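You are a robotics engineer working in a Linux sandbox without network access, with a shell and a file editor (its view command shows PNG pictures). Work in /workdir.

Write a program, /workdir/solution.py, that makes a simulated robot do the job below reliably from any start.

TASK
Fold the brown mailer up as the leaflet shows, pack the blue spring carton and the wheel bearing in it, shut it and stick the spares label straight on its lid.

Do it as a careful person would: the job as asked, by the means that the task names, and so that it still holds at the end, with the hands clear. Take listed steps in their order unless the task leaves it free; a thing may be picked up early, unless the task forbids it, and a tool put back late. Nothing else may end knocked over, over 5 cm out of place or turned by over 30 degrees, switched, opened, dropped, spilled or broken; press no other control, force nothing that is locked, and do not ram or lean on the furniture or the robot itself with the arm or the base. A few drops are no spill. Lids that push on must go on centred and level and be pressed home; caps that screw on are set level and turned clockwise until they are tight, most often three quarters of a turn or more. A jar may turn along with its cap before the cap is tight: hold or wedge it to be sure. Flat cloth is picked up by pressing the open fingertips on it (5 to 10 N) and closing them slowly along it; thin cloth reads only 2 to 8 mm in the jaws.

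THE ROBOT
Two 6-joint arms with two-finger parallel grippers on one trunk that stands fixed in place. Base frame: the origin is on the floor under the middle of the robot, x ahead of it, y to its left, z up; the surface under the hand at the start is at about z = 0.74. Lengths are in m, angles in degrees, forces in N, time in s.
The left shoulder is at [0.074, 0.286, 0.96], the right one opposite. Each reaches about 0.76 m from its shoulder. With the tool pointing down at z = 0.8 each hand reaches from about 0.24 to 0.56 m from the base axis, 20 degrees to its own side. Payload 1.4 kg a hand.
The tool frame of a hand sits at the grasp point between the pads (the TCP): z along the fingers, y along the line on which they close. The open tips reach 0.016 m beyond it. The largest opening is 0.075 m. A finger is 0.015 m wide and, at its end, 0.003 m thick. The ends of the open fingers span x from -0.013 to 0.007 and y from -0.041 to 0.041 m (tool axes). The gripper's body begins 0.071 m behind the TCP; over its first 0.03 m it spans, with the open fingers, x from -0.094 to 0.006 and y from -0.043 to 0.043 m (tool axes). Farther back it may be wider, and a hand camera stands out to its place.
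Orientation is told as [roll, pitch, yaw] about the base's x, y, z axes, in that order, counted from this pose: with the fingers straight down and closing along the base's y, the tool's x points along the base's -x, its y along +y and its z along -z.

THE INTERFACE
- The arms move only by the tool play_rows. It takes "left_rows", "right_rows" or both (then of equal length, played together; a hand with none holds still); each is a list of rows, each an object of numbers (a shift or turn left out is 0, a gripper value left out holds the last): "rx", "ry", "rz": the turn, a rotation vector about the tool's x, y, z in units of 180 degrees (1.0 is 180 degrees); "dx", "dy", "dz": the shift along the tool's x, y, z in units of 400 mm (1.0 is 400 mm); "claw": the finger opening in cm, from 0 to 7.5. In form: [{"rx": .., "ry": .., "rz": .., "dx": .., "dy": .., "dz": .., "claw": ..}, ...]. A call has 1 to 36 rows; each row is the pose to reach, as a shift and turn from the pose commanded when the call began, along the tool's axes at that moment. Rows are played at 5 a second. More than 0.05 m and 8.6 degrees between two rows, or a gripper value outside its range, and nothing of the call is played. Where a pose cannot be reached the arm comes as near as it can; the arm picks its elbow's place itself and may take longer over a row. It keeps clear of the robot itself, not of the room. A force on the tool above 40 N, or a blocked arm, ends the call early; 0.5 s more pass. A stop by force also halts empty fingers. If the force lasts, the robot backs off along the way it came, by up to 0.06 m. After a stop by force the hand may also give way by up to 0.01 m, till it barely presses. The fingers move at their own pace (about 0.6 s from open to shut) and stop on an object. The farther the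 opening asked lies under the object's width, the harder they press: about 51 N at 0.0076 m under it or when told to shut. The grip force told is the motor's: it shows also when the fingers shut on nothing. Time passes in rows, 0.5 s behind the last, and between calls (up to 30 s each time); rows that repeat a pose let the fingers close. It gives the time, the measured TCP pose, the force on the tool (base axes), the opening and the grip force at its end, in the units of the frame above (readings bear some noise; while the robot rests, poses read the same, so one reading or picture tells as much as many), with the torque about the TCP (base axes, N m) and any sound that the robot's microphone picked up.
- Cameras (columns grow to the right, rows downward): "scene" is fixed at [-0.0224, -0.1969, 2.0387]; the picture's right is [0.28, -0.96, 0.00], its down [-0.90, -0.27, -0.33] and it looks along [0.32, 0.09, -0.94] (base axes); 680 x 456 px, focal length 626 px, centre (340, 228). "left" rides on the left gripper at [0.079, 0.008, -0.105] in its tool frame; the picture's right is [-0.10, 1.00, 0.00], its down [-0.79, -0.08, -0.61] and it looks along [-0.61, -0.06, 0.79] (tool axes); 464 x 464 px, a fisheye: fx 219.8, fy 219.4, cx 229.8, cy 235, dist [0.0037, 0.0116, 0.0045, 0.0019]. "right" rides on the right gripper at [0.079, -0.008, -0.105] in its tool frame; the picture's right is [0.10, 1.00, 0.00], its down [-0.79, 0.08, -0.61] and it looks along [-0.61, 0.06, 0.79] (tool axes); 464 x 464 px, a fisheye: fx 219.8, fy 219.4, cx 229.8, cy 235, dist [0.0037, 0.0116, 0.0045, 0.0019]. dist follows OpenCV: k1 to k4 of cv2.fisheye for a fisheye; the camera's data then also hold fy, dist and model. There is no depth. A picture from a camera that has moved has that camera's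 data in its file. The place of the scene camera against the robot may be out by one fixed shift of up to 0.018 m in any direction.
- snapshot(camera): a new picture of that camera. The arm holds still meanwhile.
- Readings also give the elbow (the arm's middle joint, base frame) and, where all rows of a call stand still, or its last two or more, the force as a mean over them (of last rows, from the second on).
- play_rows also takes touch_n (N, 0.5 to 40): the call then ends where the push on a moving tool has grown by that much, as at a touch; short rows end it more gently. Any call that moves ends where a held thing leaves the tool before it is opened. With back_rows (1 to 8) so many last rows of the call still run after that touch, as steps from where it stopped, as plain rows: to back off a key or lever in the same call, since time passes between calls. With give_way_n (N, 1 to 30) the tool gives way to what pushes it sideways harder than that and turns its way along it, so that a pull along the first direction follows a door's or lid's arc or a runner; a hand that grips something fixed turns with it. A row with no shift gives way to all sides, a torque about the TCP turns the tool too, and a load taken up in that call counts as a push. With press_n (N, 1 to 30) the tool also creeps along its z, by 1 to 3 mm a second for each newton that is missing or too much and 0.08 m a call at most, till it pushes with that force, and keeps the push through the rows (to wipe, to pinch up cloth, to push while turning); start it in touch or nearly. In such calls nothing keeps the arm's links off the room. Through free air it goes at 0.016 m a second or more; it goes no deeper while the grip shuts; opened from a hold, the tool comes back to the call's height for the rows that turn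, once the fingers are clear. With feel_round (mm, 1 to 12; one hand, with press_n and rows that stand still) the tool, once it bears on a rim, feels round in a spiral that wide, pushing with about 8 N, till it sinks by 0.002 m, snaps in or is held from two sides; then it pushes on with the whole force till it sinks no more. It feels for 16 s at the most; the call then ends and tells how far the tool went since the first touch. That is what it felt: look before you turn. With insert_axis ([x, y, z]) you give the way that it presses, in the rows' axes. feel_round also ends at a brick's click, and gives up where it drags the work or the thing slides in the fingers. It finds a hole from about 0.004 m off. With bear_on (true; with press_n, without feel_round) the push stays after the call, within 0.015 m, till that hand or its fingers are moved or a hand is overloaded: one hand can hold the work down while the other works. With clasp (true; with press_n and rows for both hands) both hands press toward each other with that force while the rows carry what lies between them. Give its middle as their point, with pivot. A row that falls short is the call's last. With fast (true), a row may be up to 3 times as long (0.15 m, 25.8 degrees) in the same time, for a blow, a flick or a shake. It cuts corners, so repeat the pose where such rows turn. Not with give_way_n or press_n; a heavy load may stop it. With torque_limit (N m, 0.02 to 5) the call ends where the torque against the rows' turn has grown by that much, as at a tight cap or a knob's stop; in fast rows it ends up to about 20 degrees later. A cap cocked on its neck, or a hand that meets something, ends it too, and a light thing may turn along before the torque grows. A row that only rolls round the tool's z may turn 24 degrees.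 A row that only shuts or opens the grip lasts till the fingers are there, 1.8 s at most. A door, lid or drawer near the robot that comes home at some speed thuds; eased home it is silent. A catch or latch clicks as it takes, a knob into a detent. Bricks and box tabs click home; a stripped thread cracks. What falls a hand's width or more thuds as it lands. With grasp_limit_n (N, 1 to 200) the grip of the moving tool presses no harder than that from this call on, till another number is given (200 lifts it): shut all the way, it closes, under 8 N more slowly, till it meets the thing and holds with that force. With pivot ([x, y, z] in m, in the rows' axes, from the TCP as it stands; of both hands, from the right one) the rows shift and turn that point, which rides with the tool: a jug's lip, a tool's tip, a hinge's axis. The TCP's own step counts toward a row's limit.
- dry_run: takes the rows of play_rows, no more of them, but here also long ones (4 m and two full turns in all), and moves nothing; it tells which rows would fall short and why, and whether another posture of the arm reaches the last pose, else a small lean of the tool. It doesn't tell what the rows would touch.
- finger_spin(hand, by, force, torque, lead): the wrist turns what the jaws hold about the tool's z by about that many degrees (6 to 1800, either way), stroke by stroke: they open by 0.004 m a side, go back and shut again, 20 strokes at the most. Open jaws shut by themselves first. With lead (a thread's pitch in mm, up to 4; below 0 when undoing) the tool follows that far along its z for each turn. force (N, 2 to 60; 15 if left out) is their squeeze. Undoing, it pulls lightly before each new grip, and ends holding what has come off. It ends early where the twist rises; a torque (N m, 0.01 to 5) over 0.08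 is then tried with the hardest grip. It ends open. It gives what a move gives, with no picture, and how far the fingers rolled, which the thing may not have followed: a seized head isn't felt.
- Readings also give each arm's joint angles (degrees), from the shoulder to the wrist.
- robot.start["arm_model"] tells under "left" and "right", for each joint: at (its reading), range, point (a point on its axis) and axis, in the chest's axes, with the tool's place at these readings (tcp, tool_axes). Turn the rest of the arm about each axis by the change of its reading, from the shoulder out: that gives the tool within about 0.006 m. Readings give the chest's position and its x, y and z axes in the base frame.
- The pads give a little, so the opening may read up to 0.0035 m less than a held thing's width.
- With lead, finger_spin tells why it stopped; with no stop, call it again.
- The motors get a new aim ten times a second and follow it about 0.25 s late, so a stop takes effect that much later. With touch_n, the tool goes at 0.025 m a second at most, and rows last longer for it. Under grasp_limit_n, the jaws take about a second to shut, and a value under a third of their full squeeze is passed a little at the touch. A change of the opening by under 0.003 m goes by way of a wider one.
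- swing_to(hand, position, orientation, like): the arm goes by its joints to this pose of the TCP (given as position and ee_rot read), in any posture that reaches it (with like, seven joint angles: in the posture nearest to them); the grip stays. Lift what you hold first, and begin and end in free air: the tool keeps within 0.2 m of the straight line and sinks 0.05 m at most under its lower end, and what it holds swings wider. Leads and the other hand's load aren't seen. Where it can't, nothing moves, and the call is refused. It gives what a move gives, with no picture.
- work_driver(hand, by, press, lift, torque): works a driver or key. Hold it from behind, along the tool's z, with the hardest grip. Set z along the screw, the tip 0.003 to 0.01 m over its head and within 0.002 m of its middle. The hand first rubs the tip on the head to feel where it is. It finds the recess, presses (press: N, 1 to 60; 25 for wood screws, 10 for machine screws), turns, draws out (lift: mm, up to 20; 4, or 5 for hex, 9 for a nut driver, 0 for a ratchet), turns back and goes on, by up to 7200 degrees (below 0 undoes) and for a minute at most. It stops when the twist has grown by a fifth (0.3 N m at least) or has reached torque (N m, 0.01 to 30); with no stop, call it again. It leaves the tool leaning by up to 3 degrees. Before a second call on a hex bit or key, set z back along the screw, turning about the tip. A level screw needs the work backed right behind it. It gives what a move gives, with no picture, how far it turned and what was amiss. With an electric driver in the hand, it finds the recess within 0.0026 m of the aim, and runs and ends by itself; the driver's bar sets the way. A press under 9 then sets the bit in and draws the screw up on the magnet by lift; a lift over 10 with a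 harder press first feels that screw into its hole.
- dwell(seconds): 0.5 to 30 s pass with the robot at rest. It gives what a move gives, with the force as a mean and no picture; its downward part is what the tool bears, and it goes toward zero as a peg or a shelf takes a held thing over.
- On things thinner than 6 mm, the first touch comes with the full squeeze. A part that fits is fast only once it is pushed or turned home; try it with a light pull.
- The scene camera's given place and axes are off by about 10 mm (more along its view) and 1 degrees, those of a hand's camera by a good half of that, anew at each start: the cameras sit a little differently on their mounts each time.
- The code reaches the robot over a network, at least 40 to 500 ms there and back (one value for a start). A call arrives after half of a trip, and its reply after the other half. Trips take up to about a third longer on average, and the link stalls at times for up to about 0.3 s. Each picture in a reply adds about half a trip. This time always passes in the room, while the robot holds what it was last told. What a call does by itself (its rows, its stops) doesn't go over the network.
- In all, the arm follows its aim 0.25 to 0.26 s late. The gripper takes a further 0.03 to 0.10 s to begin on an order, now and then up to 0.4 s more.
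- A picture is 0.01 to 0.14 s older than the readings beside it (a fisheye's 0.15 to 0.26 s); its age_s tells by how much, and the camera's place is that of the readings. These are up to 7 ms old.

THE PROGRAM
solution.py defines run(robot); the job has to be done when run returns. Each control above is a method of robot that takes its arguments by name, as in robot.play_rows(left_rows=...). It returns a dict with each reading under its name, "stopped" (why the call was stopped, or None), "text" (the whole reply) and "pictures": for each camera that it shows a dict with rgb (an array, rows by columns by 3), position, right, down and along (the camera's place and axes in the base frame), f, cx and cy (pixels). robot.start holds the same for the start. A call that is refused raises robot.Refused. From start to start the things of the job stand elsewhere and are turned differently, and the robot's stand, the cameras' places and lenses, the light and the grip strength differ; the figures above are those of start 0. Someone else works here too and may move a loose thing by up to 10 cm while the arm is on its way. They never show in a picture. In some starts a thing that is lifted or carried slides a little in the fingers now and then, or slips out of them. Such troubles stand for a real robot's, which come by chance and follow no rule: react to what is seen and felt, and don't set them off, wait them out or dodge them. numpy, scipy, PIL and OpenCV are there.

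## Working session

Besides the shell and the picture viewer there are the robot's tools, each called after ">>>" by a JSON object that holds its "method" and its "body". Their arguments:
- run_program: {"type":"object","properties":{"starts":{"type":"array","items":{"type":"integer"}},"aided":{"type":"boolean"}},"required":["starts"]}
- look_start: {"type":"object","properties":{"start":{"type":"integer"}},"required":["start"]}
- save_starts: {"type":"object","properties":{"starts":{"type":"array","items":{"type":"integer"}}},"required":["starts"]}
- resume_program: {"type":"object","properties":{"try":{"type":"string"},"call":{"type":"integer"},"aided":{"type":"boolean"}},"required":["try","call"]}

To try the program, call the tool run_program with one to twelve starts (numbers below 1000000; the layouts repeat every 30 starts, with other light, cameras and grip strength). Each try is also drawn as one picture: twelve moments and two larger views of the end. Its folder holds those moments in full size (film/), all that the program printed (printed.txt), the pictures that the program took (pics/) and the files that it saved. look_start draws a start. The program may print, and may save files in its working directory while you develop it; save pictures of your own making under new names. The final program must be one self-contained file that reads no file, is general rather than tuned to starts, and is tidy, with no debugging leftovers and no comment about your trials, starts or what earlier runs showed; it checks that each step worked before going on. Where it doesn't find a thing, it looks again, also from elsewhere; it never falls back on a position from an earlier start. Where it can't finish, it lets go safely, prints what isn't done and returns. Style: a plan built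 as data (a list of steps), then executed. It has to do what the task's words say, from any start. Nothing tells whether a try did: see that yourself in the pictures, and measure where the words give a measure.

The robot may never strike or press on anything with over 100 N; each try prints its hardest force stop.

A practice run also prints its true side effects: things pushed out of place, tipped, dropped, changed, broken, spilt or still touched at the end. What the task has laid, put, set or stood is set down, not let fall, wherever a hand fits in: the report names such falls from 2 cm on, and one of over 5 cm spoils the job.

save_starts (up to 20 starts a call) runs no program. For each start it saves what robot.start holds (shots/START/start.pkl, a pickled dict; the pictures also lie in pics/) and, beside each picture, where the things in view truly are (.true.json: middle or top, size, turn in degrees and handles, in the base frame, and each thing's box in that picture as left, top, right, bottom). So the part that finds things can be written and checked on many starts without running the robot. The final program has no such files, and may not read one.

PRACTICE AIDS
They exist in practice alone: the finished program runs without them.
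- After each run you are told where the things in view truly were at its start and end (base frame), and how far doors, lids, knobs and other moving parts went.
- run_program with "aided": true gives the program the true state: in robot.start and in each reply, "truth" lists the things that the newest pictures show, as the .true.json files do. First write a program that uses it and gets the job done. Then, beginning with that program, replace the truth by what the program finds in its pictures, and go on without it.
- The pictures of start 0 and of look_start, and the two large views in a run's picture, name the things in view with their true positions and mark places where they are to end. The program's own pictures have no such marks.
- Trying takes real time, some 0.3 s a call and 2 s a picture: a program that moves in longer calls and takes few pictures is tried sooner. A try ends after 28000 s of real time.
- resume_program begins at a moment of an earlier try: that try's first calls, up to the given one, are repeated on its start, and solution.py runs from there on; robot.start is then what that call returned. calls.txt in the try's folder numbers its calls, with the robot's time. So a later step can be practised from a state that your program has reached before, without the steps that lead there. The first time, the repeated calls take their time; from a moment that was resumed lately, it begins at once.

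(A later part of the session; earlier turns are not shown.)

View /workdir/runs/003_start15/film.png

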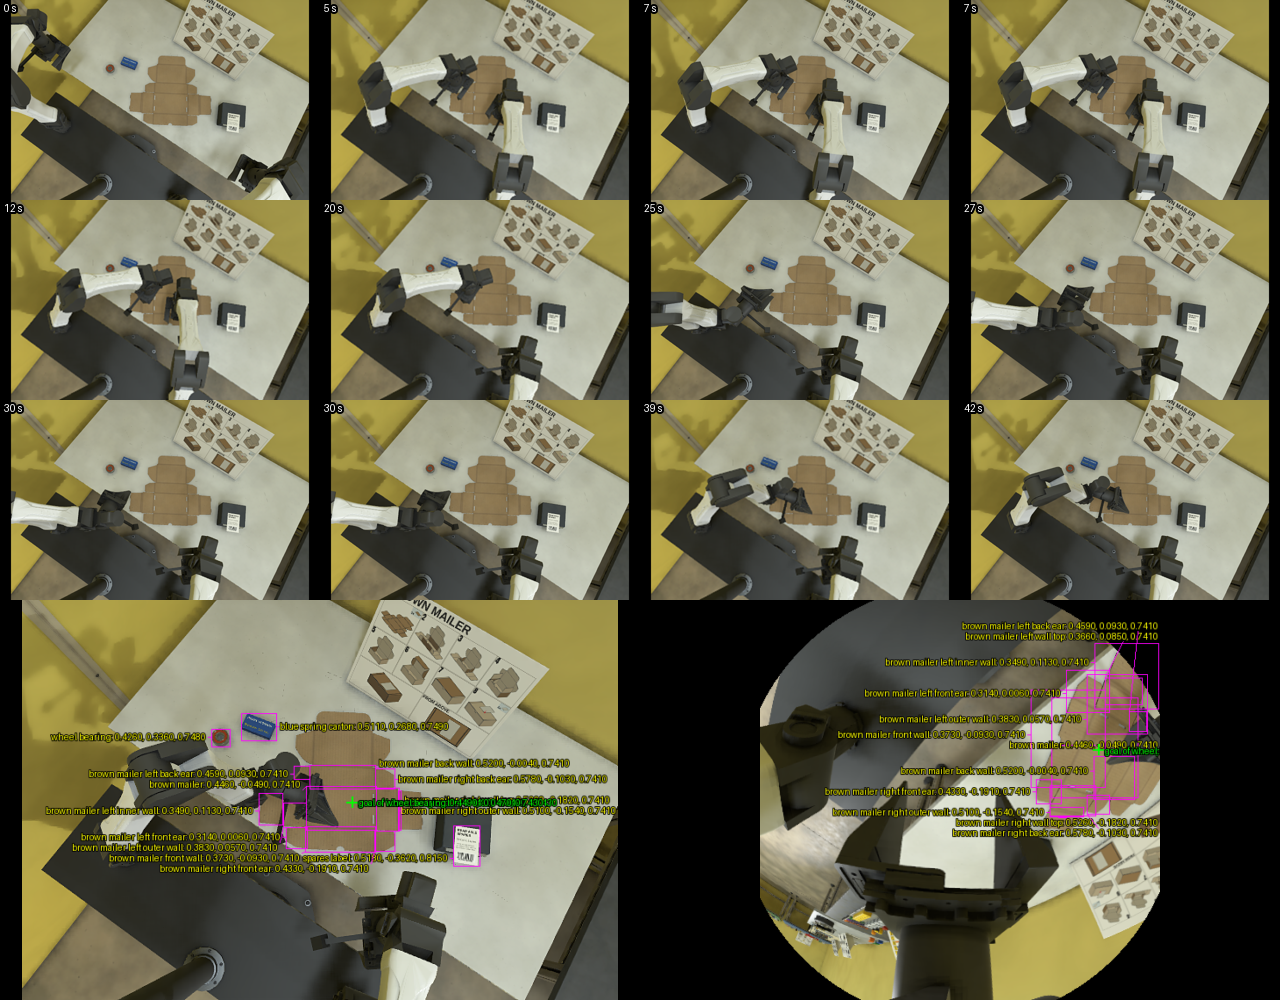

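```bash
cd /workdir; python3 -c "
import cv2, numpy as np
d='runs/003_start15/pics/'
a=[cv2.resize(cv2.imread(d+n+'.png'),None,fx=1.5,fy=1.5,interpolation=cv2.INTER_CUBIC) for n in ['004_left','013_left','009_right','012_right']]
g=lambda im:(255*(im/255.)**0.6).astype('u1')
cv2.imwrite('v/a.png',g(np.vstack([np.hstack(a[:2]),np.hstack(a[2:])])))
b=[cv2.resize(cv2.imread(d+n+'.png')[130:330,60:360],None,fx=2.5,fy=2.5,interpolation=cv2.INTER_CUBIC) for n in ['006_scene','021_scene','023_scene','025_scene']]
cv2.imwrite('v/b.png',g(np.vstack([np.hstack(b[:2]),np.hstack(b[2:])])))
"; sed -n 3,22p runs/003_start15/printed.txt
```

```text
t: 2.7
left_position: [0.3483, 0.1191, 0.9015]
left_ee_rot: [-0.7, 0.2, -0.1]
left_contact_force: [-1.6, 0.8, -1.8]
left_wrist_torque: [-0.05, -0.03, -0.04]
left_finger_gap: 0.0751
left_gripper_force: 0.0
left_joint angles: [28.3, 25.2, 0.0, 91.8, 62.9, 89.3, 28.1]
left_elbow: [0.1764, 0.2371, 1.1995]
right_position: [0.265, -0.4545, 0.9824]
right_ee_rot: [-0.9, 0.2, 0.0]
right_contact_force: [-0.2, -0.2, 0.1]
right_wrist_torque: [-0.06, 0.01, -0.03]
right_finger_gap: 0.0749
right_gripper_force: 0.0
right_joint angles: [-31.3, 4.3, 0.0, 99.7, 75.7, 90.9, -31.3]
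right_elbow: [0.0921, -0.3182, 1.2219]
left joints allow a turn about the tool's z of: [150.0, -90.0]
chest position: [-0.0001, 0.0001, 0.9601]
chest axes: [[1.0, 0.0, 0.0], [0.0, 1.0, 0.0], [0.0, 0.0, 1.0]]
```

View /workdir/v/a.png

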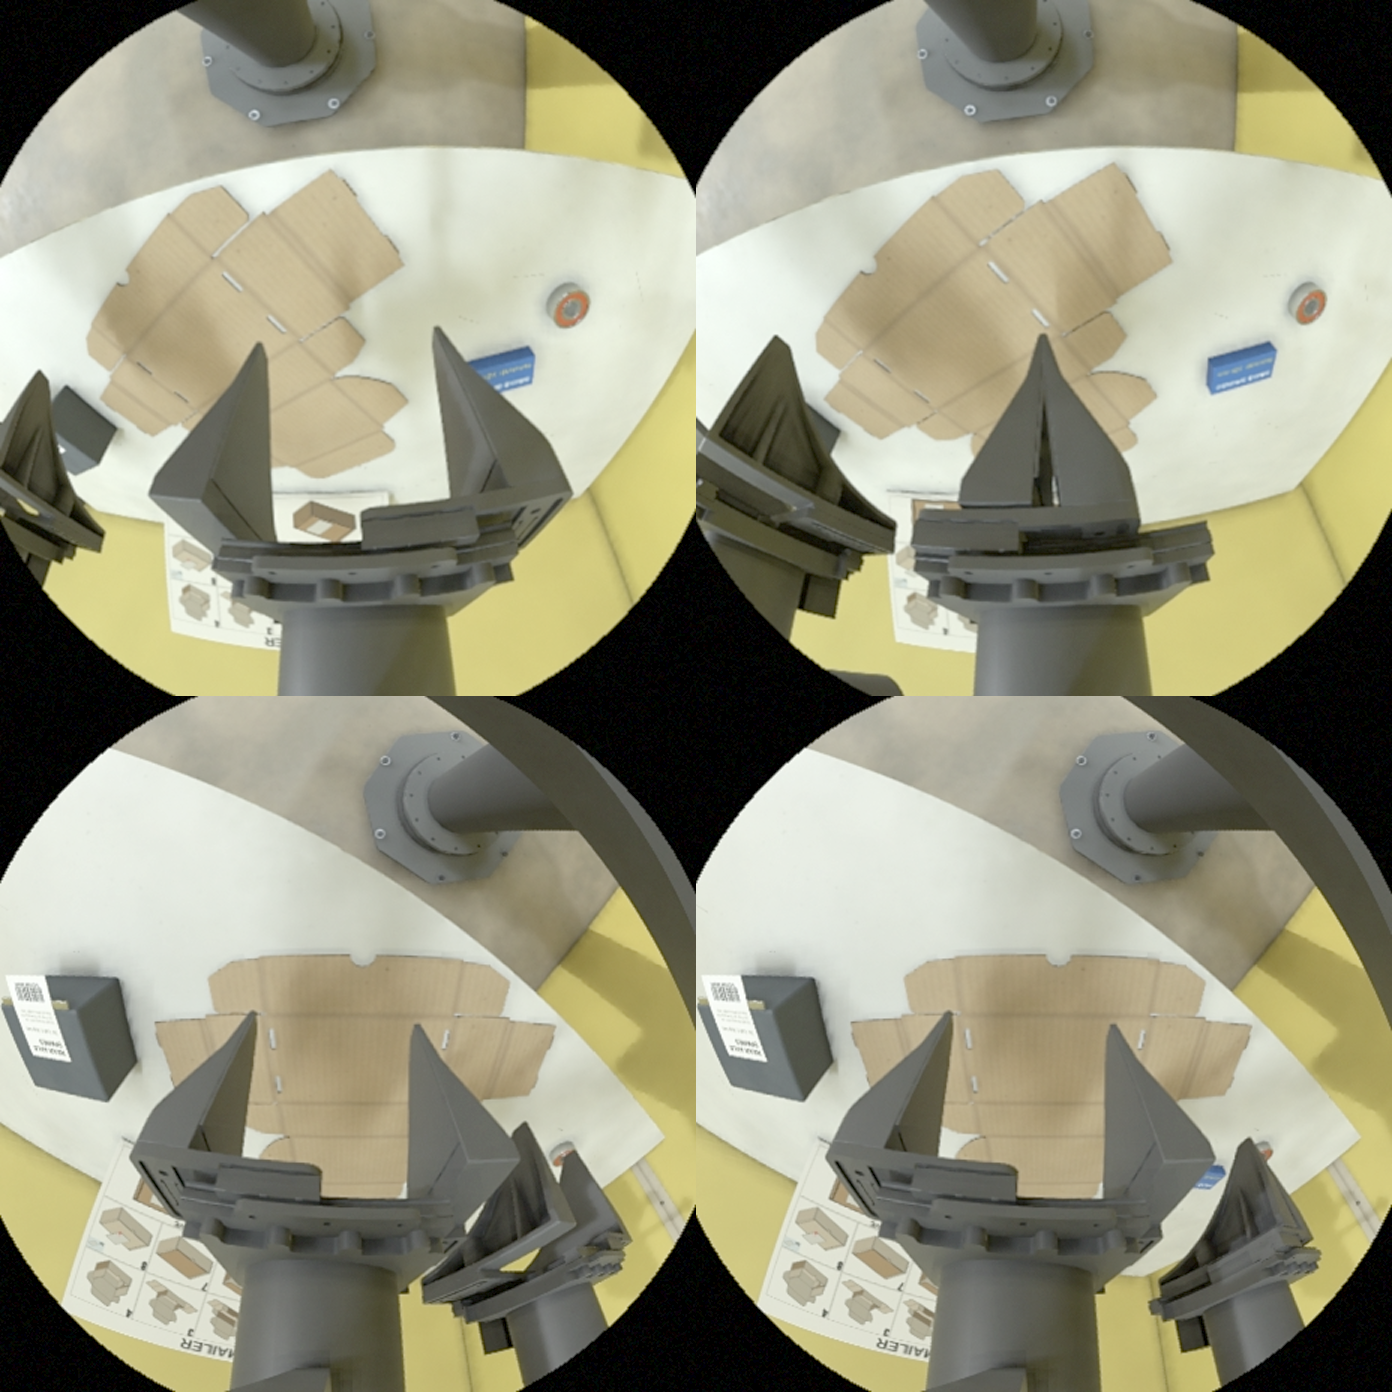

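View /workdir/v/b.png

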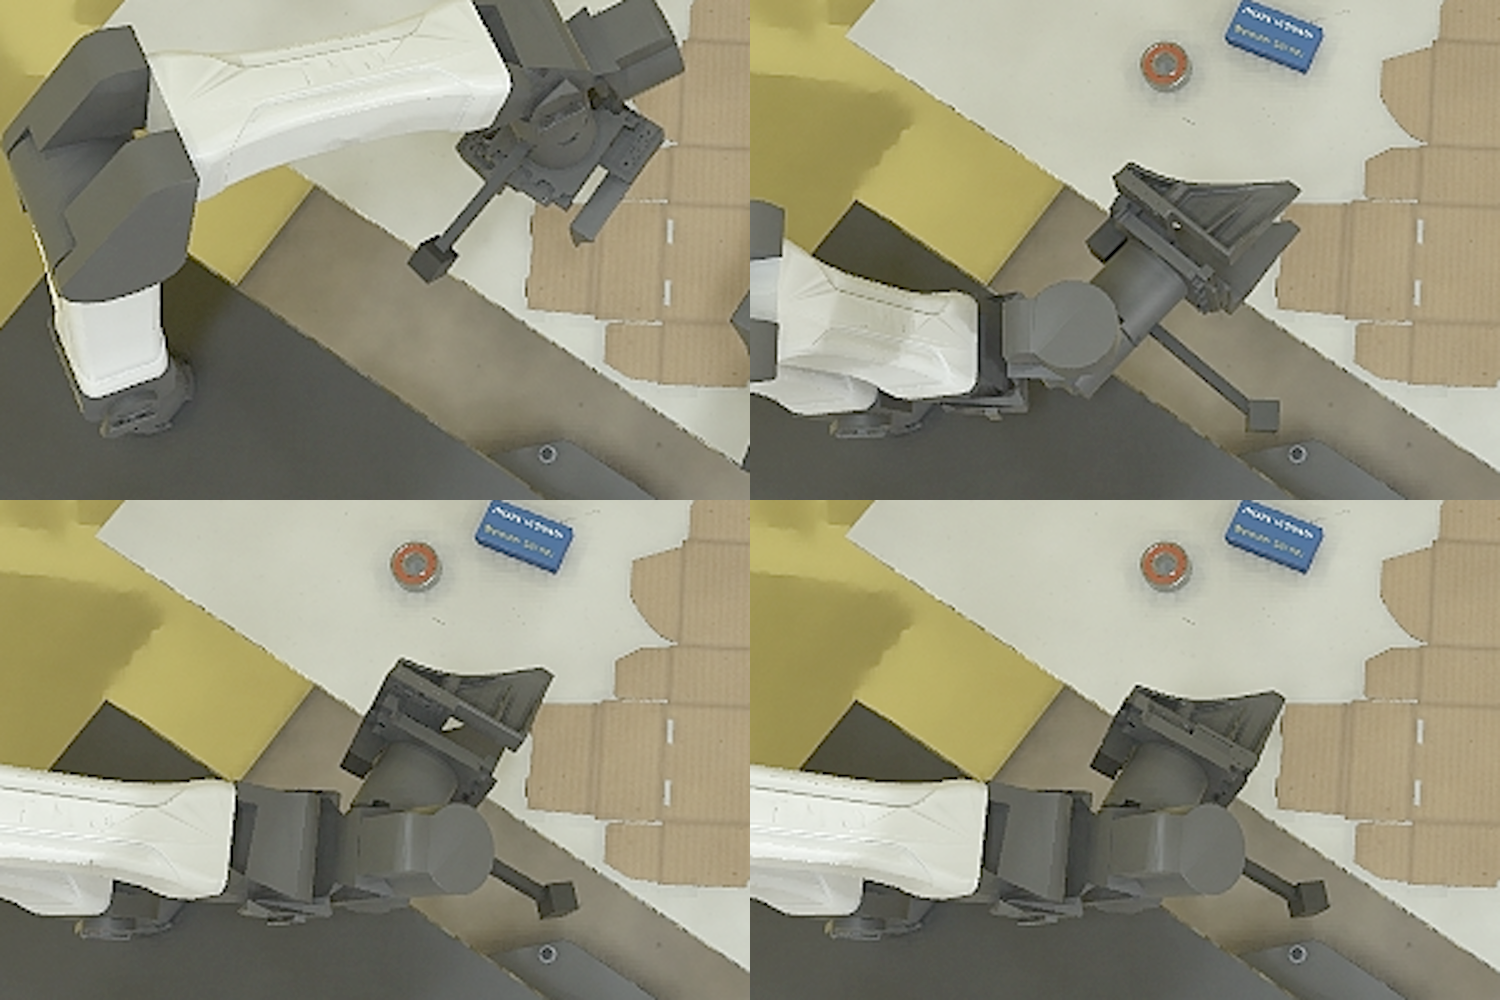

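```bash
cd /workdir; cat > t_rect.py <<'E'
import cv2, numpy as np, pickle, json
def truth(i):
    T={}
    for c in ['scene','right','left']:
        for x in json.load(open(f'shots/{i}/pics/000_{c}.true.json'))['things']: T[x['name']]=x
    return T
def proj(p,P):
    P=P-np.array(p['position']); x,y,z=P@np.array(p['right']),P@np.array(p['down']),P@np.array(p['along'])
    if 'dist' in p:
        r=np.hypot(x,y); t=np.arctan2(r,z); k=p['dist']; td=t*(1+k[0]*t**2+k[1]*t**4+k[2]*t**6+k[3]*t**8)
        return x/r*td*p['f']+p['cx'],y/r*td*p['fy']+p['cy']
    return x/z*p['f']+p['cx'],y/z*p['f']+p['cy']
def rect(p,im,c,yaw,res=0.0005):
    xs=np.arange(-0.25,0.25,res); ys=np.arange(0.31,-0.15,-res); X,Y=np.meshgrid(xs,ys); a=np.radians(yaw)
    P=np.stack([c[0]+np.cos(a)*X-np.sin(a)*Y,c[1]+np.sin(a)*X+np.cos(a)*Y,np.full_like(X,0.743)],-1)
    u,v=proj(p,P); return cv2.remap(im,u.astype('f4'),v.astype('f4'),cv2.INTER_CUBIC)
if __name__=='__main__':
    R=[]
    for i in range(30):
        s=pickle.load(open(f'shots/{i}/start.pkl','rb')); m=truth(i)['brown mailer']; p=s['pictures']['scene']
        r=rect(p,p['rgb'][...,::-1].copy(),m['centre'],m['yaw']).astype('f4'); R.append(r)
    def br(r):
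        s=r.sum(-1)+30; v=(r[...,2]-r[...,1])/s; return cv2.GaussianBlur(np.clip((v-0.02)/0.04,0,1),(0,0),2)
    ref=br(R[15]); out=[]
    for it in range(2):
        out=[]
        for i,r in enumerate(R):
            W=np.eye(2,3,dtype='f4'); b=br(r)
            try:
                for sg in (12,3):
                    dark=(r.sum(-1)>200).astype('u1')
                    cc,W=cv2.findTransformECC(cv2.GaussianBlur(ref,(0,0),sg),cv2.GaussianBlur(b,(0,0),sg),W,cv2.MOTION_AFFINE,(3,60,1e-5),cv2.erode(dark,np.ones((15,15))),1)
            except Exception as e: continue
            if cc>0.95:
                w=cv2.warpAffine(r,W,r.shape[1::-1],flags=cv2.INTER_LINEAR|cv2.WARP_INVERSE_MAP); out.append(w/np.median(w[300:700,400:600],axis=(0,1))*[90,130,170])
                if it: print(i,round(cc,3),W.round(3).ravel())
        med=np.median(out,0).astype('f4'); ref=br(med)
    np.save('v/med.npy',med); cv2.imwrite('v/a.png',np.clip(med,0,255).astype('u1'))
E
python3 t_rect.py
```

```text
1 0.959 [ 9.9600e-01  1.6000e-02 -2.2603e+01 -2.6000e-02  1.0020e+00 -3.1567e+01]
17 0.96 [ 9.8400e-01 -4.0000e-03  5.4335e+01 -1.0000e-03  9.8200e-01  1.8555e+01]
20 0.953 [ 9.8900e-01  8.0000e-03  3.6929e+01 -2.3000e-02  9.9000e-01  1.5323e+01]
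27 0.965 [ 9.930e-01  1.200e-02  6.212e+01 -1.600e-02  1.003e+00 -1.156e+01]
```

View /workdir/v/a.png

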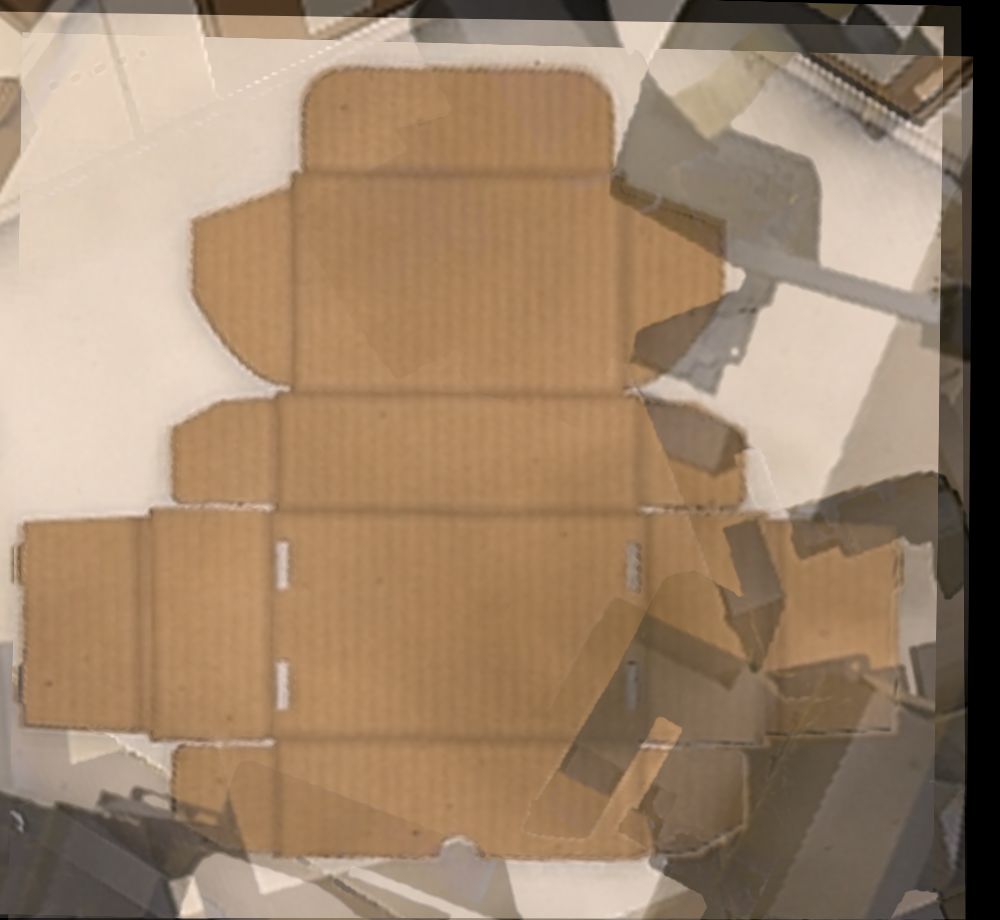

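```bash
cd /workdir
cat > src/core.py <<'E'
import time

import cv2
import numpy as np
from scipy.spatial.transform import Rotation

SIDES = ("left", "right")
DOWN = np.diag([-1.0, 1.0, -1.0])
UP = np.array([0.0, 0.0, 1.0])
TABLE = 0.74
TIP = 0.016


# ---------------------------------------------------------------- geometry

def unit(v):
    v = np.asarray(v, float)
    return v / np.linalg.norm(v)


def turn(axis, degrees):
    """Rotation matrix about a unit axis."""
    x, y, z = axis
    k = np.array([[0, -z, y], [z, 0, -x], [-y, x, 0]])
    a = np.radians(degrees)
    return np.eye(3) + np.sin(a) * k + (1 - np.cos(a)) * k @ k


def attitude(yaw=0.0, pitch=0.0, roll=0.0):
    """Tool axes for angles counted from the fingers-down pose."""
    return turn((0, 0, 1), yaw) @ turn((0, 1, 0), pitch) @ turn((1, 0, 0), roll) @ DOWN


def frame(rotation=None, position=(0, 0, 0)):
    t = np.eye(4)
    if rotation is not None:
        t[:3, :3] = rotation
    t[:3, 3] = position
    return t


def inverse(t):
    return frame(t[:3, :3].T, -t[:3, :3].T @ t[:3, 3])


def carry(t, points):
    return np.asarray(points, float) @ t[:3, :3].T + t[:3, 3]


def about(axis, point, degrees):
    r = turn(axis, degrees)
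    return frame(r, np.asarray(point) - r @ point)


def rotvec(rotation):
    return Rotation.from_matrix(rotation).as_rotvec()


def nudge(v):
    """Frame of a shift v[:3] and a rotation vector v[3:]."""
    return frame(Rotation.from_rotvec(v[3:6]).as_matrix(), v[:3])


def blend(a, b, share):
    w = rotvec(a[:3, :3].T @ b[:3, :3])
    return frame(a[:3, :3] @ Rotation.from_rotvec(w * share).as_matrix(),
                 a[:3, 3] + share * (b[:3, 3] - a[:3, 3]))


def apart(a, b):
    """Distance (m) and angle (degrees) between two frames."""
    return (np.linalg.norm(a[:3, 3] - b[:3, 3]),
            np.degrees(np.linalg.norm(rotvec(a[:3, :3].T @ b[:3, :3]))))


def wrap(degrees):
    return (degrees + 180.0) % 360.0 - 180.0


# -------------------------------------------------------------- kinematics

class Chain:
    """One arm's six joints, from the model that the robot gives at the start."""

    def __init__(self, start, side):
        model = start["arm_model"][side]
        keep = [i for i, a in enumerate(model["axis"]) if np.linalg.norm(a) > 0.5]
        self.keep = keep
        self.at = np.array(model["at"])[keep]
        self.limits = np.array(model["range"])[keep]
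        self.axes = [unit(model["axis"][i]) for i in keep]
        chest = np.array(start["chest position"])
        self.points = [np.array(model["point"][i]) + chest for i in keep]
        u, _, v = np.linalg.svd(np.array(model["tool_axes"]).T)
        self.tool = frame(u @ v, np.array(model["tcp"]) + chest)

    def links(self, q):
        t, out = np.eye(4), []
        for axis, point, angle in zip(self.axes, self.points, q - self.at):
            t = t @ about(axis, point, angle)
            out.append(t)
        return out

    def forward(self, q):
        return self.links(q)[-1] @ self.tool

    def jacobian(self, q):
        links = self.links(q)
        tool = links[-1] @ self.tool
        axes = np.array([t[:3, :3] @ a for t, a in zip(links, self.axes)])
        points = np.array([carry(t, p) for t, p in zip(links, self.points)])
        return tool, np.hstack([np.cross(axes, tool[:3, 3] - points), axes]).T

    def solve(self, goal, q=None):
        """Joint angles nearest to the goal, and by how much they miss (m, degrees)."""
        q = (self.at if q is None else q).copy()
        for _ in range(40):
            tool, jac = self.jacobian(q)
            miss = np.r_[goal[:3, 3] - tool[:3, 3], rotvec(goal[:3, :3] @ tool[:3, :3].T)]
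            if np.abs(miss).max() < 1e-4:
                break
            w = np.array([1, 1, 1, 0.2, 0.2, 0.2])
            jw = jac * w[:, None]
            step = np.degrees(np.linalg.solve(jw.T @ jw + 1e-4 * np.eye(6), jw.T @ (miss * w)))
            step *= min(1.0, 25.0 / np.abs(step).max())
            q = np.clip(q + step, self.limits[:, 0], self.limits[:, 1])
        return q, apart(self.forward(q), goal)


# ----------------------------------------------------------------- cameras

class View:
    """A picture with its lens and its place."""

    def __init__(self, data):
        self.rgb = np.asarray(data["rgb"])
        u, _, v = np.linalg.svd(np.array([data["right"], data["down"], data["along"]], float).T)
        self.pose = frame(u @ v, data["position"])
        self.f = np.array([data["f"], data.get("fy", data["f"])], float)
        self.centre = np.array([data["cx"], data["cy"]], float)
        self.dist = np.array(data["dist"], float) if "dist" in data else None

    def bend(self, angle):
        k, a = self.dist, angle * angle
        return angle * (1 + a * (k[0] + a * (k[1] + a * (k[2] + a * k[3]))))

    def pixels(self, local):
        """Pixels of points given in the camera's own frame."""
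        if self.dist is None:
            return local[..., :2] / np.maximum(local[..., 2:], 1e-6) * self.f + self.centre
        r = np.linalg.norm(local[..., :2], axis=-1, keepdims=True) + 1e-12
        return local[..., :2] / r * self.bend(np.arctan2(r, local[..., 2:])) * self.f + self.centre

    def project(self, points):
        return self.pixels(carry(inverse(self.pose), points))

    def rays(self, pixels):
        """Unit rays, in the camera's own frame."""
        xy = (np.asarray(pixels, float) - self.centre) / self.f
        r = np.linalg.norm(xy, axis=-1, keepdims=True) + 1e-12
        if self.dist is None:
            angle = np.arctan(r)
        else:
            angle = r.copy()
            for _ in range(8):
                angle -= 0.8 * (self.bend(angle) - r)
        return np.concatenate([xy / r * np.sin(angle), np.cos(angle)], -1)

    def onto(self, pixels, height):
        rays = self.rays(pixels) @ self.pose[:3, :3].T
        return self.pose[:3, 3] + rays * ((height - self.pose[2, 3]) / rays[..., 2:])
E
cat > t_ws.py <<'E'
import sys,pickle; sys.path.insert(0,'src')
from core import *
s=pickle.load(open('shots/0/start.pkl','rb'))
c=Chain(s,'left')
print(c.forward(c.at).round(4))
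print(c.forward(np.array([28.3, 25.2, 91.8, 62.9, 89.3, 28.1])).round(4))
for yaw,pitch,roll in [(0,0,0),(-90,0,0),(90,0,0),(0,-30,0),(0,0,-30),(-90,-30,0),(-90,30,0),(0,30,0),(-45,0,0)]:
    R=attitude(yaw,pitch,roll); print(yaw,pitch,roll)
    for y in (0.2,0.1,0,-0.1,-0.2):
        ok=[]
        for x in np.arange(0.15,0.8,0.01):
            T=frame(R,np.array([x,y,0.745])-R[:,2]*TIP)
            az=np.degrees(np.arctan2(y-0.3,x-0.06))
            q,m=c.solve(T,np.array([-az,50,90,40,90,np.clip(-az+yaw,-110,110)]))
            if m[0]<1e-3 and m[1]<0.5: ok.append(x)
        print('   y',y,np.round(ok[0],2) if ok else None,np.round(ok[-1],2) if ok else None,end=';')
    print()
E
python3 t_ws.py
```

```text
[[-1.      0.0022 -0.0015  0.2674]
 [ 0.0022  0.9999 -0.0112  0.0511]
 [ 0.0015 -0.0112 -0.9999  0.9764]
 [ 0.      0.      0.      1.    ]]
[[-1.      0.0034 -0.0043  0.3482]
 [ 0.0034  0.9999 -0.0115  0.1191]
 [ 0.0042 -0.0116 -0.9999  0.9012]
 [ 0.      0.      0.      1.    ]]
0 0 0
   y 0.2 0.15 0.54;   y 0.1 0.15 0.51;   y 0 0.15 0.46;   y -0.1 0.15 0.37;   y -0.2 0.15 0.21;
-90 0 0
   y 0.2 0.15 0.57;   y 0.1 0.15 0.53;   y 0 0.15 0.47;   y -0.1 0.15 0.36;   y -0.2 None None;
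90 0 0
   y 0.2 0.17 0.59;   y 0.1 0.35 0.57;   y 0 None None;   y -0.1 None None;   y -0.2 None None;
0 -30 0
   y 0.2 0.18 0.67;   y 0.1 0.15 0.65;   y 0 0.15 0.59;   y -0.1 0.15 0.51;   y -0.2 0.15 0.35;
0 0 -30
   y 0.2 0.15 0.55;   y 0.1 0.15 0.55;   y 0 0.15 0.52;   y -0.1 0.15 0.48;   y -0.2 0.15 0.4;
-90 -30 0
   y 0.2 0.17 0.59;   y 0.1 0.15 0.58;   y 0 0.15 0.55;   y -0.1 0.15 0.5;   y -0.2 0.15 0.41;
-90 30 0
   y 0.2 0.15 0.52;   y 0.1 0.15 0.44;   y 0 0.15 0.29;   y -0.1 None None;   y -0.2 None None;
0 30 0
   y 0.2 0.15 0.4;   y 0.1 0.15 0.37;   y 0 0.15 0.32;   y -0.1 0.15 0.24;   y -0.2 None None;
-45 0 0
   y 0.2 0.15 0.54;   y 0.1 0.15 0.51;   y 0 0.15 0.45;   y -0.1 0.15 0.34;   y -0.2 None None;
```

```bash
cd /workdir; cat > src/rig0.py <<'E'

import pickle
LOG = []
class Rig:
    def __init__(self, robot):
        self.robot = robot
        self.last = robot.start
        self.aim = {s: self.read(s) for s in SIDES}
        self.n = 0
        self.log('start', robot.start)
    def log(self, what, r, **kw):
        d = {k: v for k, v in r.items() if k != 'pictures'}
        d.update(what=what, n=self.n, aim={s: a.copy() for s, a in self.aim.items()}, real=time.time(), **kw)
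        d['pictures'] = {c: {k: v for k, v in p.items()} for c, p in r.get('pictures', {}).items()}
        with open('log.pkl', 'ab') as f:
            pickle.dump(d, f)
    def read(self, side):
        roll, pitch, yaw = self.last[side + "_ee_rot"]
        return frame(attitude(yaw, pitch, roll), self.last[side + "_position"])
    def play(self, paths, tag='', **kw):
        n = max(len(p) for p in paths.values())
        paths = {s: p + [p[-1]] * (n - len(p)) for s, p in paths.items()}
        for k in range(0, n, 36):
            rows = {}
            for s, p in paths.items():
                rows[s + '_rows'] = []
                for pose, claw in p[k:k + 36]:
                    d = inverse(self.aim[s]) @ pose
                    row = dict(zip(("dx", "dy", "dz", "rx", "ry", "rz"), map(float, [*d[:3, 3] / 0.4, *rotvec(d[:3, :3]) / np.pi])))
                    if claw is not None:
                        row["claw"] = float(claw) * 100
                    rows[s + '_rows'].append(row)
            self.last = self.robot.play_rows(**rows, **kw); self.n += 1
            for s, p in paths.items():
                self.aim[s] = self.read(s) if self.last['stopped'] else p[k:k + 36][-1][0]
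            self.log('play', self.last, tag=tag, kw=kw, sides=list(paths))
            if self.last['stopped']: break
        return self.last
    def line(self, a, b, claw=None, step=0.045, hold=0, ang=8.0):
        d, w = apart(a, b)
        n = max(1, int(np.ceil(max(d / step, w / ang))))
        return [(blend(a, b, (i + 1) / n), claw) for i in range(n)] + [(b, claw)] * hold
    def go(self, side, pose, claw=None, step=0.045, hold=0, tag='', **kw):
        return self.play({side: self.line(self.aim[side], pose, claw, step, hold)}, tag=tag, **kw)
    def snap(self, cam, tag=''):
        r = self.robot.snapshot(camera=cam); self.n += 1
        self.log('snap', r, tag=tag)
        self.truth = r.get('truth')
        return View(r['pictures'][cam])
def tip_at(p, R): return frame(R, np.asarray(p, float) - R[:, 2] * TIP)
E
cat > src/x1.py <<'E'
def run(robot):
    rig=Rig(robot)
    T={x['name']:x for x in robot.start['truth']}
    c=np.array(T['brown mailer']['centre'])
    park={s:frame(DOWN,[0.25,0.42*g,0.95]) for s,g in zip(SIDES,(1,-1))}
    rig.play({s:rig.line(rig.aim[s],park[s]) for s in SIDES})
    rig.snap('scene')
    for s,g in zip(SIDES,(1,-1)):
        poses=[((0.33,0.08,0.93),0,0,0),((0.33,0.0,0.84),0,0,0),((0.42,0.03,0.80),-30,-10,0),((0.40,0.0,0.80),-70,-25,0),((0.36,-0.08,0.80),-80,-30,0),
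               ((0.30,0.10,0.80),-90,0,0),((0.30,0.10,0.80),-90,20,0),((0.3,0.05,0.80),0,0,-35),((0.50,0.08,0.82),0,-25,-20),((0.27,0.05,0.80),0,-25,0),((0.33,0.08,0.82),30,0,0),((0.33,0.0,0.84),0,0,0)]
        for p,yaw,pitch,roll in poses:
            rig.go(s,frame(attitude(g*yaw,pitch,g*roll),[p[0],g*p[1],p[2]]),hold=1)
            rig.snap(s)
        if s=='left':
            rig.go(s,tip_at([c[0],c[1]+0.03,0.76],DOWN),claw=0.0,hold=2); rig.snap(s)
            for z in (0.748,0.743,0.738,0.730,0.72):
                rig.go(s,tip_at([c[0],c[1]+0.03,z],DOWN),step=0.005,hold=3,tag='press')
                if z in (0.738,0.72): rig.snap(s)
            rig.go(s,tip_at([c[0],c[1]+0.03,0.76],DOWN),hold=2)
            rig.go(s,tip_at([c[0],c[1]+0.03,0.72],DOWN),step=0.004,touch_n=4,tag='touch')
            rig.play({s:[(rig.aim[s],None)]*3},tag='still')
            rig.play({s:[(rig.aim[s],None)]*5},tag='press_n',press_n=8,bear_on=True)
            rig.snap(s)
            rig.play({s:rig.line(rig.aim[s],frame(None,[0,0,0.05])@rig.aim[s],hold=3)},tag='up')
            rig.go(s,frame(DOWN,[0.56,0.0,0.85]),tag='short',claw=0.075)
            rig.go(s,frame(DOWN,[0.46,0.0,0.85]),tag='back')
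            rig.aim[s]=rig.read(s)
        rig.go(s,park[s])
E
cat src/core.py src/rig0.py src/x1.py > solution.py
```

```text
(no output)
```

>>> {"method": "run_program", "body": {"starts": [7,6,16,12], "aided": true}}

```text
start 7: the program ran to its end; ended at 83 s after 69 calls; force stops 0; side effects: none; picture: runs/004_start7/film.png
truly, at the start (base frame, m): brown mailer middle [0.351, -0.006, 0.741], turned -97.0 degrees; blue spring carton middle [0.571, 0.159, 0.749], turned 171.0 degrees; brown mailer inside top [0.355, -0.006, 0.743], turned -97.0 degrees; wheel bearing middle [0.435, 0.274, 0.748], turned -52.0 degrees; spares label middle [0.488, -0.368, 0.815], turned -75.0 degrees; brown mailer right outer wall middle [0.336, -0.128, 0.741], turned to -0.0 degrees (shut 90.0, open 0.0); brown mailer left inner wall middle [0.374, 0.181, 0.741], turned to 0.0 degrees (shut 90.0, open 0.0); brown mailer right wall top middle [0.332, -0.161, 0.741], turned to 0.0 degrees (shut 90.0, open 0.0); brown mailer left wall top middle [0.37, 0.149, 0.741], turned to 0.0 degrees (shut 90.0, open 0.0); brown mailer right front ear middle [0.253, -0.11, 0.741], turned to -0.0 degrees (shut 90.0, open 0.0); brown mailer right inner wall middle [0.328, -0.193, 0.741], turned to 0.0 degrees (shut 90.0, open 0.0); brown mailer left outer wall middle [0.366, 0.116, 0.741], turned to -0.0 degrees (shut 90.0, open 0.0); brown mailer left front ear middle [0.281, 0.118, 0.741], turned to -0.0 degrees (shut 90.0, open 0.0); brown mailer right back ear middle [0.421, -0.13, 0.741], turned to 0.0 degrees (shut 90.0, open 0.0); brown mailer left back ear middle [0.449, 0.098, 0.741], turned to 0.0 degrees (shut 90.0, open 0.0); brown mailer front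 wall middle [0.266, 0.004, 0.741], turned to 0.0 degrees (shut 90.0, open 0.0)
truly, at the end (base frame, m): brown mailer middle [0.351, -0.006, 0.742], turned -97.0 degrees; blue spring carton middle [0.571, 0.159, 0.749], turned 171.0 degrees; brown mailer inside top [0.355, -0.006, 0.743], turned -97.0 degrees; wheel bearing middle [0.435, 0.274, 0.748], turned -52.0 degrees; spares label middle [0.488, -0.368, 0.815], turned -75.0 degrees; brown mailer right inner wall middle [0.328, -0.193, 0.742], turned to -0.0 degrees (shut 90.0, open 0.0); brown mailer left inner wall middle [0.374, 0.181, 0.742], turned to -0.0 degrees (shut 90.0, open 0.0); label feeder middle [0.525, -0.358, 0.777], turned -75.0 degrees; brown mailer right wall top middle [0.332, -0.161, 0.742], turned to -0.0 degrees (shut 90.0, open 0.0); brown mailer left wall top middle [0.37, 0.149, 0.742], turned to -0.0 degrees (shut 90.0, open 0.0); brown mailer left front ear middle [0.281, 0.118, 0.742], turned to 0.0 degrees (shut 90.0, open 0.0); brown mailer right outer wall middle [0.336, -0.128, 0.742], turned to 0.0 degrees (shut 90.0, open 0.0); brown mailer right front ear middle [0.253, -0.11, 0.742], turned to 0.0 degrees (shut 90.0, open 0.0); brown mailer left outer wall middle [0.366, 0.116, 0.742], turned to 0.0 degrees (shut 90.0, open 0.0); brown mailer right back ear middle [0.421, -0.13, 0.742], turned to 0.0 degrees (shut 90.0, open 0.0); brown mailer left back ear middle [0.449, 0.098, 0.742], turned to 0.0 degrees (shut 90.0, open 0.0)
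truly, parts that move: brown mailer right outer wall turns from 90 (shut) to 0 (open) degrees: -0 at the start, -0 to -0 on the way, 0 at the end; brown mailer left inner wall turns from 90 (shut) to 0 (open) degrees: 0 at the start, 0 to 0 on the way, -0 at the end; brown mailer right wall top turns from 90 (shut) to 0 (open) degrees: 0 at the start, 0 to 0 on the way, -0 at the end; brown mailer left wall top turns from 90 (shut) to 0 (open) degrees: 0 at the start, 0 to 0 on the way, -0 at the end; brown mailer right front ear turns from 90 (shut) to 0 (open) degrees: -0 at the start, -0 to -0 on the way, 0 at the end; brown mailer right inner wall turns from 90 (shut) to 0 (open) degrees: 0 at the start, 0 to 0 on the way, -0 at the end; brown mailer left outer wall turns from 90 (shut) to 0 (open) degrees: -0 at the start, -0 to -0 on the way, 0 at the end; brown mailer left front ear turns from 90 (shut) to 0 (open) degrees: -0 at the start, -0 to -0 on the way, 0 at the end

start 6: the program ran to its end; ended at 78 s after 69 calls; force stops 0; side effects: none; picture: runs/004_start6/film.png
truly, at the start (base frame, m): brown mailer middle [0.339, 0.018, 0.741], turned -71.0 degrees; blue spring carton middle [0.558, 0.348, 0.749], turned -138.0 degrees; brown mailer inside top [0.343, 0.019, 0.743], turned -71.0 degrees; wheel bearing middle [0.311, 0.313, 0.748], turned -58.0 degrees; spares label middle [0.387, -0.388, 0.815], turned -65.0 degrees; brown mailer right front ear middle [0.295, -0.118, 0.741], turned to -0.0 degrees (shut 90.0, open 0.0); brown mailer left inner wall middle [0.279, 0.196, 0.741], turned to 0.0 degrees (shut 90.0, open 0.0); brown mailer right outer wall middle [0.378, -0.099, 0.741], turned to -0.0 degrees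 (shut 90.0, open 0.0); brown mailer left wall top middle [0.289, 0.166, 0.741], turned to 0.0 degrees (shut 90.0, open 0.0); brown mailer right wall top middle [0.389, -0.13, 0.741], turned to 0.0 degrees (shut 90.0, open 0.0); brown mailer left back ear middle [0.383, 0.154, 0.741], turned to 0.0 degrees (shut 90.0, open 0.0); brown mailer left outer wall middle [0.3, 0.134, 0.741], turned to -0.0 degrees (shut 90.0, open 0.0); brown mailer right inner wall middle [0.399, -0.161, 0.741], turned to 0.0 degrees (shut 90.0, open 0.0); brown mailer front wall middle [0.258, -0.01, 0.741], turned to 0.0 degrees (shut 90.0, open 0.0); brown mailer left lid wing middle [0.468, 0.171, 0.741], turned to 0.0 degrees (shut 90.0, open 0.0); brown mailer right back ear middle [0.456, -0.064, 0.741], turned to 0.0 degrees (shut 90.0, open 0.0)
truly, at the end (base frame, m): brown mailer middle [0.339, 0.018, 0.742], turned -71.0 degrees; blue spring carton middle [0.558, 0.348, 0.749], turned -138.0 degrees; brown mailer inside top [0.343, 0.019, 0.743], turned -71.0 degrees; wheel bearing middle [0.311, 0.313, 0.748], turned -58.0 degrees; spares label middle [0.387, -0.388, 0.815], turned -65.0 degrees; label feeder middle [0.422, -0.372, 0.777], turned -65.0 degrees; brown mailer left inner wall middle [0.279, 0.196, 0.742], turned to -0.0 degrees (shut 90.0, open 0.0); brown mailer left wall top middle [0.289, 0.166, 0.742], turned to -0.0 degrees (shut 90.0, open 0.0); brown mailer right inner wall middle [0.399, -0.161, 0.742], turned to -0.0 degrees (shut 90.0, open 0.0); brown mailer left outer wall middle [0.3, 0.134, 0.742], turned to 0.0 degrees (shut 90.0, open 0.0); brown mailer left back ear middle [0.383, 0.154, 0.742], turned to 0.0 degrees (shut 90.0, open 0.0);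 brown mailer right front ear middle [0.295, -0.118, 0.742], turned to 0.0 degrees (shut 90.0, open 0.0); brown mailer right wall top middle [0.389, -0.13, 0.742], turned to -0.0 degrees (shut 90.0, open 0.0); brown mailer left front ear middle [0.222, 0.1, 0.742], turned to 0.0 degrees (shut 90.0, open 0.0); brown mailer left lid wing middle [0.468, 0.171, 0.742], turned to 0.0 degrees (shut 90.0, open 0.0); brown mailer right outer wall middle [0.378, -0.099, 0.742], turned to 0.0 degrees (shut 90.0, open 0.0)
truly, parts that move: brown mailer right front ear turns from 90 (shut) to 0 (open) degrees: -0 at the start, -0 to -0 on the way, 0 at the end; brown mailer left inner wall turns from 90 (shut) to 0 (open) degrees: 0 at the start, 0 to 0 on the way, -0 at the end; brown mailer right outer wall turns from 90 (shut) to 0 (open) degrees: -0 at the start, -0 to -0 on the way, 0 at the end; brown mailer left wall top turns from 90 (shut) to 0 (open) degrees: 0 at the start, 0 to 0 on the way, -0 at the end; brown mailer right wall top turns from 90 (shut) to 0 (open) degrees: 0 at the start, 0 to 0 on the way, -0 at the end; brown mailer left back ear turns from 90 (shut) to 0 (open) degrees: 0 at the start, 0 to 0 on the way, 0 at the end; brown mailer left outer wall turns from 90 (shut) to 0 (open) degrees: -0 at the start, -0 to -0 on the way, 0 at the end; brown mailer right inner wall turns from 90 (shut) to 0 (open) degrees: 0 at the start, 0 to 0 on the way, -0 at the end

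start 16: the program ran to its end; ended at 86 s after 69 calls; force stops 0; side effects: none; picture: runs/004_start16/film.png
truly, at the start (base frame, m): brown mailer middle [0.338, -0.066, 0.741], turned -71.0 degrees; blue spring carton middle [0.562, 0.229, 0.749], turned 172.0 degrees; brown mailer inside top [0.342, -0.065, 0.743], turned -71.0 degrees; wheel bearing middle [0.51, 0.359, 0.748], turned 78.0 degrees; spares label middle [0.376, -0.373, 0.815], turned -108.0 degrees; brown mailer right outer wall middle [0.378, -0.183, 0.741], turned to -0.0 degrees (shut 90.0, open 0.0); brown mailer left inner wall middle [0.278, 0.112, 0.741], turned to 0.0 degrees (shut 90.0, open 0.0); brown mailer left wall top middle [0.288, 0.081, 0.741], turned to 0.0 degrees (shut 90.0, open 0.0); brown mailer right wall top middle [0.388, -0.214, 0.741], turned to 0.0 degrees (shut 90.0, open 0.0); brown mailer right front ear middle [0.295, -0.202, 0.741], turned to -0.0 degrees (shut 90.0, open 0.0); brown mailer left outer wall middle [0.299, 0.05, 0.741], turned to -0.0 degrees (shut 90.0, open 0.0); brown mailer right inner wall middle [0.399, -0.244, 0.741], turned to 0.0 degrees (shut 90.0, open 0.0); brown mailer left back ear middle [0.382, 0.07, 0.741], turned to 0.0 degrees (shut 90.0, open 0.0); brown mailer right back ear middle [0.456, -0.148, 0.741], turned to 0.0 degrees (shut 90.0, open 0.0); brown mailer front wall middle [0.257, -0.094, 0.741], turned to 0.0 degrees (shut 90.0, open 0.0); brown mailer left front ear middle [0.221, 0.015, 0.741], turned to -0.0 degrees (shut 90.0, open 0.0)
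truly, at the end (base frame, m): brown mailer middle [0.338, -0.066, 0.742], turned -71.0 degrees; blue spring carton middle [0.562, 0.229, 0.749], turned 172.0 degrees; brown mailer inside top [0.342, -0.065, 0.743], turned -71.0 degrees; wheel bearing middle [0.51, 0.359, 0.748], turned 78.0 degrees; spares label middle [0.376, -0.373, 0.815], turned -108.0 degrees; label feeder middle [0.412, -0.384, 0.777], turned -108.0 degrees; brown mailer right front ear middle [0.295, -0.202, 0.742], turned to -0.0 degrees (shut 90.0, open 0.0); brown mailer right inner wall middle [0.399, -0.244, 0.742], turned to -0.0 degrees (shut 90.0, open 0.0); brown mailer right wall top middle [0.389, -0.214, 0.742], turned to -0.0 degrees (shut 90.0, open 0.0); brown mailer right outer wall middle [0.378, -0.183, 0.742], turned to 0.0 degrees (shut 90.0, open 0.0); brown mailer left inner wall middle [0.278, 0.112, 0.742], turned to -0.0 degrees (shut 90.0, open 0.0); brown mailer front wall middle [0.257, -0.094, 0.742], turned to 0.0 degrees (shut 90.0, open 0.0); brown mailer right back ear middle [0.456, -0.148, 0.742], turned to 0.0 degrees (shut 90.0, open 0.0); brown mailer left wall top middle [0.288, 0.081, 0.742], turned to -0.0 degrees (shut 90.0, open 0.0); brown mailer left outer wall middle [0.299, 0.05, 0.742], turned to 0.0 degrees (shut 90.0, open 0.0); brown mailer left back ear middle [0.382, 0.07, 0.742], turned to 0.0 degrees (shut 90.0, open 0.0)
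truly, parts that move: brown mailer right outer wall turns from 90 (shut) to 0 (open) degrees: -0 at the start, -0 to -0 on the way, 0 at the end; brown mailer left inner wall turns from 90 (shut) to 0 (open) degrees: 0 at the start, 0 to 0 on the way, -0 at the end; brown mailer left wall top turns from 90 (shut) to 0 (open) degrees: 0 at the start, 0 to 0 on the way, -0 at the end; brown mailer right wall top turns from 90 (shut) to 0 (open) degrees: 0 at the start, 0 to 0 on the way, -0 at the end; brown mailer right front ear turns from 90 (shut) to 0 (open) degrees: -0 at the start, -0 to -0 on the way, -0 at the end; brown mailer left outer wall turns from 90 (shut) to 0 (open) degrees: -0 at the start, -0 to -0 on the way, 0 at the end; brown mailer right inner wall turns from 90 (shut) to 0 (open) degrees: 0 at the start, 0 to 0 on the way, -0 at the end; brown mailer left back ear turns from 90 (shut) to 0 (open) degrees: 0 at the start, 0 to 0 on the way, 0 at the end

start 12: the program ran to its end; ended at 89 s after 69 calls; force stops 0; side effects: none; picture: runs/004_start12/film.png
truly, at the start (base frame, m): brown mailer middle [0.381, 0.05, 0.741], turned -73.0 degrees; blue spring carton middle [0.537, 0.291, 0.749], turned -148.0 degrees; brown mailer inside top [0.385, 0.051, 0.743], turned -73.0 degrees; wheel bearing middle [0.517, 0.412, 0.748], turned 125.0 degrees; spares label middle [0.581, -0.242, 0.815], turned -82.0 degrees; brown mailer left wall top middle [0.336, 0.199, 0.741], turned to 0.0 degrees (shut 90.0, open 0.0); brown mailer left inner wall middle [0.326, 0.23, 0.741], turned to 0.0 degrees (shut 90.0, open 0.0); brown mailer left outer wall middle [0.345, 0.168, 0.741], turned to -0.0 degrees (shut 90.0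, open 0.0); brown mailer front wall middle [0.299, 0.025, 0.741], turned to 0.0 degrees (shut 90.0, open 0.0); brown mailer right front ear middle [0.334, -0.084, 0.741], turned to -0.0 degrees (shut 90.0, open 0.0); brown mailer left back ear middle [0.429, 0.185, 0.741], turned to 0.0 degrees (shut 90.0, open 0.0); brown mailer left front ear middle [0.267, 0.136, 0.741], turned to -0.0 degrees (shut 90.0, open 0.0); brown mailer right outer wall middle [0.417, -0.067, 0.741], turned to -0.0 degrees (shut 90.0, open 0.0); brown mailer right wall top middle [0.427, -0.099, 0.741], turned to 0.0 degrees (shut 90.0, open 0.0); brown mailer left lid wing middle [0.515, 0.199, 0.741], turned to 0.0 degrees (shut 90.0, open 0.0); brown mailer back wall middle [0.464, 0.075, 0.741], turned to -0.0 degrees (shut 90.0, open 0.0)
truly, at the end (base frame, m): brown mailer middle [0.381, 0.05, 0.741], turned -73.0 degrees; blue spring carton middle [0.537, 0.291, 0.749], turned -148.0 degrees; brown mailer inside top [0.385, 0.051, 0.743], turned -73.0 degrees; wheel bearing middle [0.517, 0.412, 0.748], turned 125.0 degrees; spares label middle [0.581, -0.242, 0.815], turned -82.0 degrees; brown mailer left inner wall middle [0.326, 0.23, 0.742], turned to -0.0 degrees (shut 90.0, open 0.0); brown mailer left wall top middle [0.336, 0.199, 0.742], turned to -0.0 degrees (shut 90.0, open 0.0); brown mailer left outer wall middle [0.345, 0.168, 0.742], turned to 0.0 degrees (shut 90.0, open 0.0); brown mailer left front ear middle [0.267, 0.135, 0.742], turned to 0.0 degrees (shut 90.0, open 0.0); brown mailer left back ear middle [0.429, 0.185, 0.742], turned to 0.0 degrees (shut 90.0, open 0.0); brown mailer right inner wall middle [0.436, -0.13, 0.742], turned to -0.0 degrees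 (shut 90.0, open 0.0); brown mailer right front ear middle [0.334, -0.084, 0.742], turned to 0.0 degrees (shut 90.0, open 0.0); brown mailer left lid wing middle [0.515, 0.199, 0.742], turned to 0.0 degrees (shut 90.0, open 0.0); brown mailer right wall top middle [0.427, -0.099, 0.742], turned to -0.0 degrees (shut 90.0, open 0.0); label feeder middle [0.619, -0.236, 0.777], turned -82.0 degrees; brown mailer right outer wall middle [0.417, -0.067, 0.742], turned to 0.0 degrees (shut 90.0, open 0.0)
truly, parts that move: brown mailer left wall top turns from 90 (shut) to 0 (open) degrees: 0 at the start, 0 to 0 on the way, -0 at the end; brown mailer left inner wall turns from 90 (shut) to 0 (open) degrees: 0 at the start, 0 to 0 on the way, -0 at the end; brown mailer left outer wall turns from 90 (shut) to 0 (open) degrees: -0 at the start, -0 to -0 on the way, 0 at the end; brown mailer front wall turns from 90 (shut) to 0 (open) degrees: 0 at the start, 0 to 0 on the way, 0 at the end; brown mailer right front ear turns from 90 (shut) to 0 (open) degrees: -0 at the start, -0 to -0 on the way, 0 at the end; brown mailer left back ear turns from 90 (shut) to 0 (open) degrees: 0 at the start, 0 to 0 on the way, 0 at the end; brown mailer left front ear turns from 90 (shut) to 0 (open) degrees: -0 at the start, -0 to -0 on the way, 0 at the end; brown mailer right outer wall turns from 90 (shut) to 0 (open) degrees: -0 at the start, -0 to -0 on the way, 0 at the end
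```

```bash
cd /workdir; ls runs
```

```text
003_start15
004_start12
004_start16
004_start6
004_start7
```

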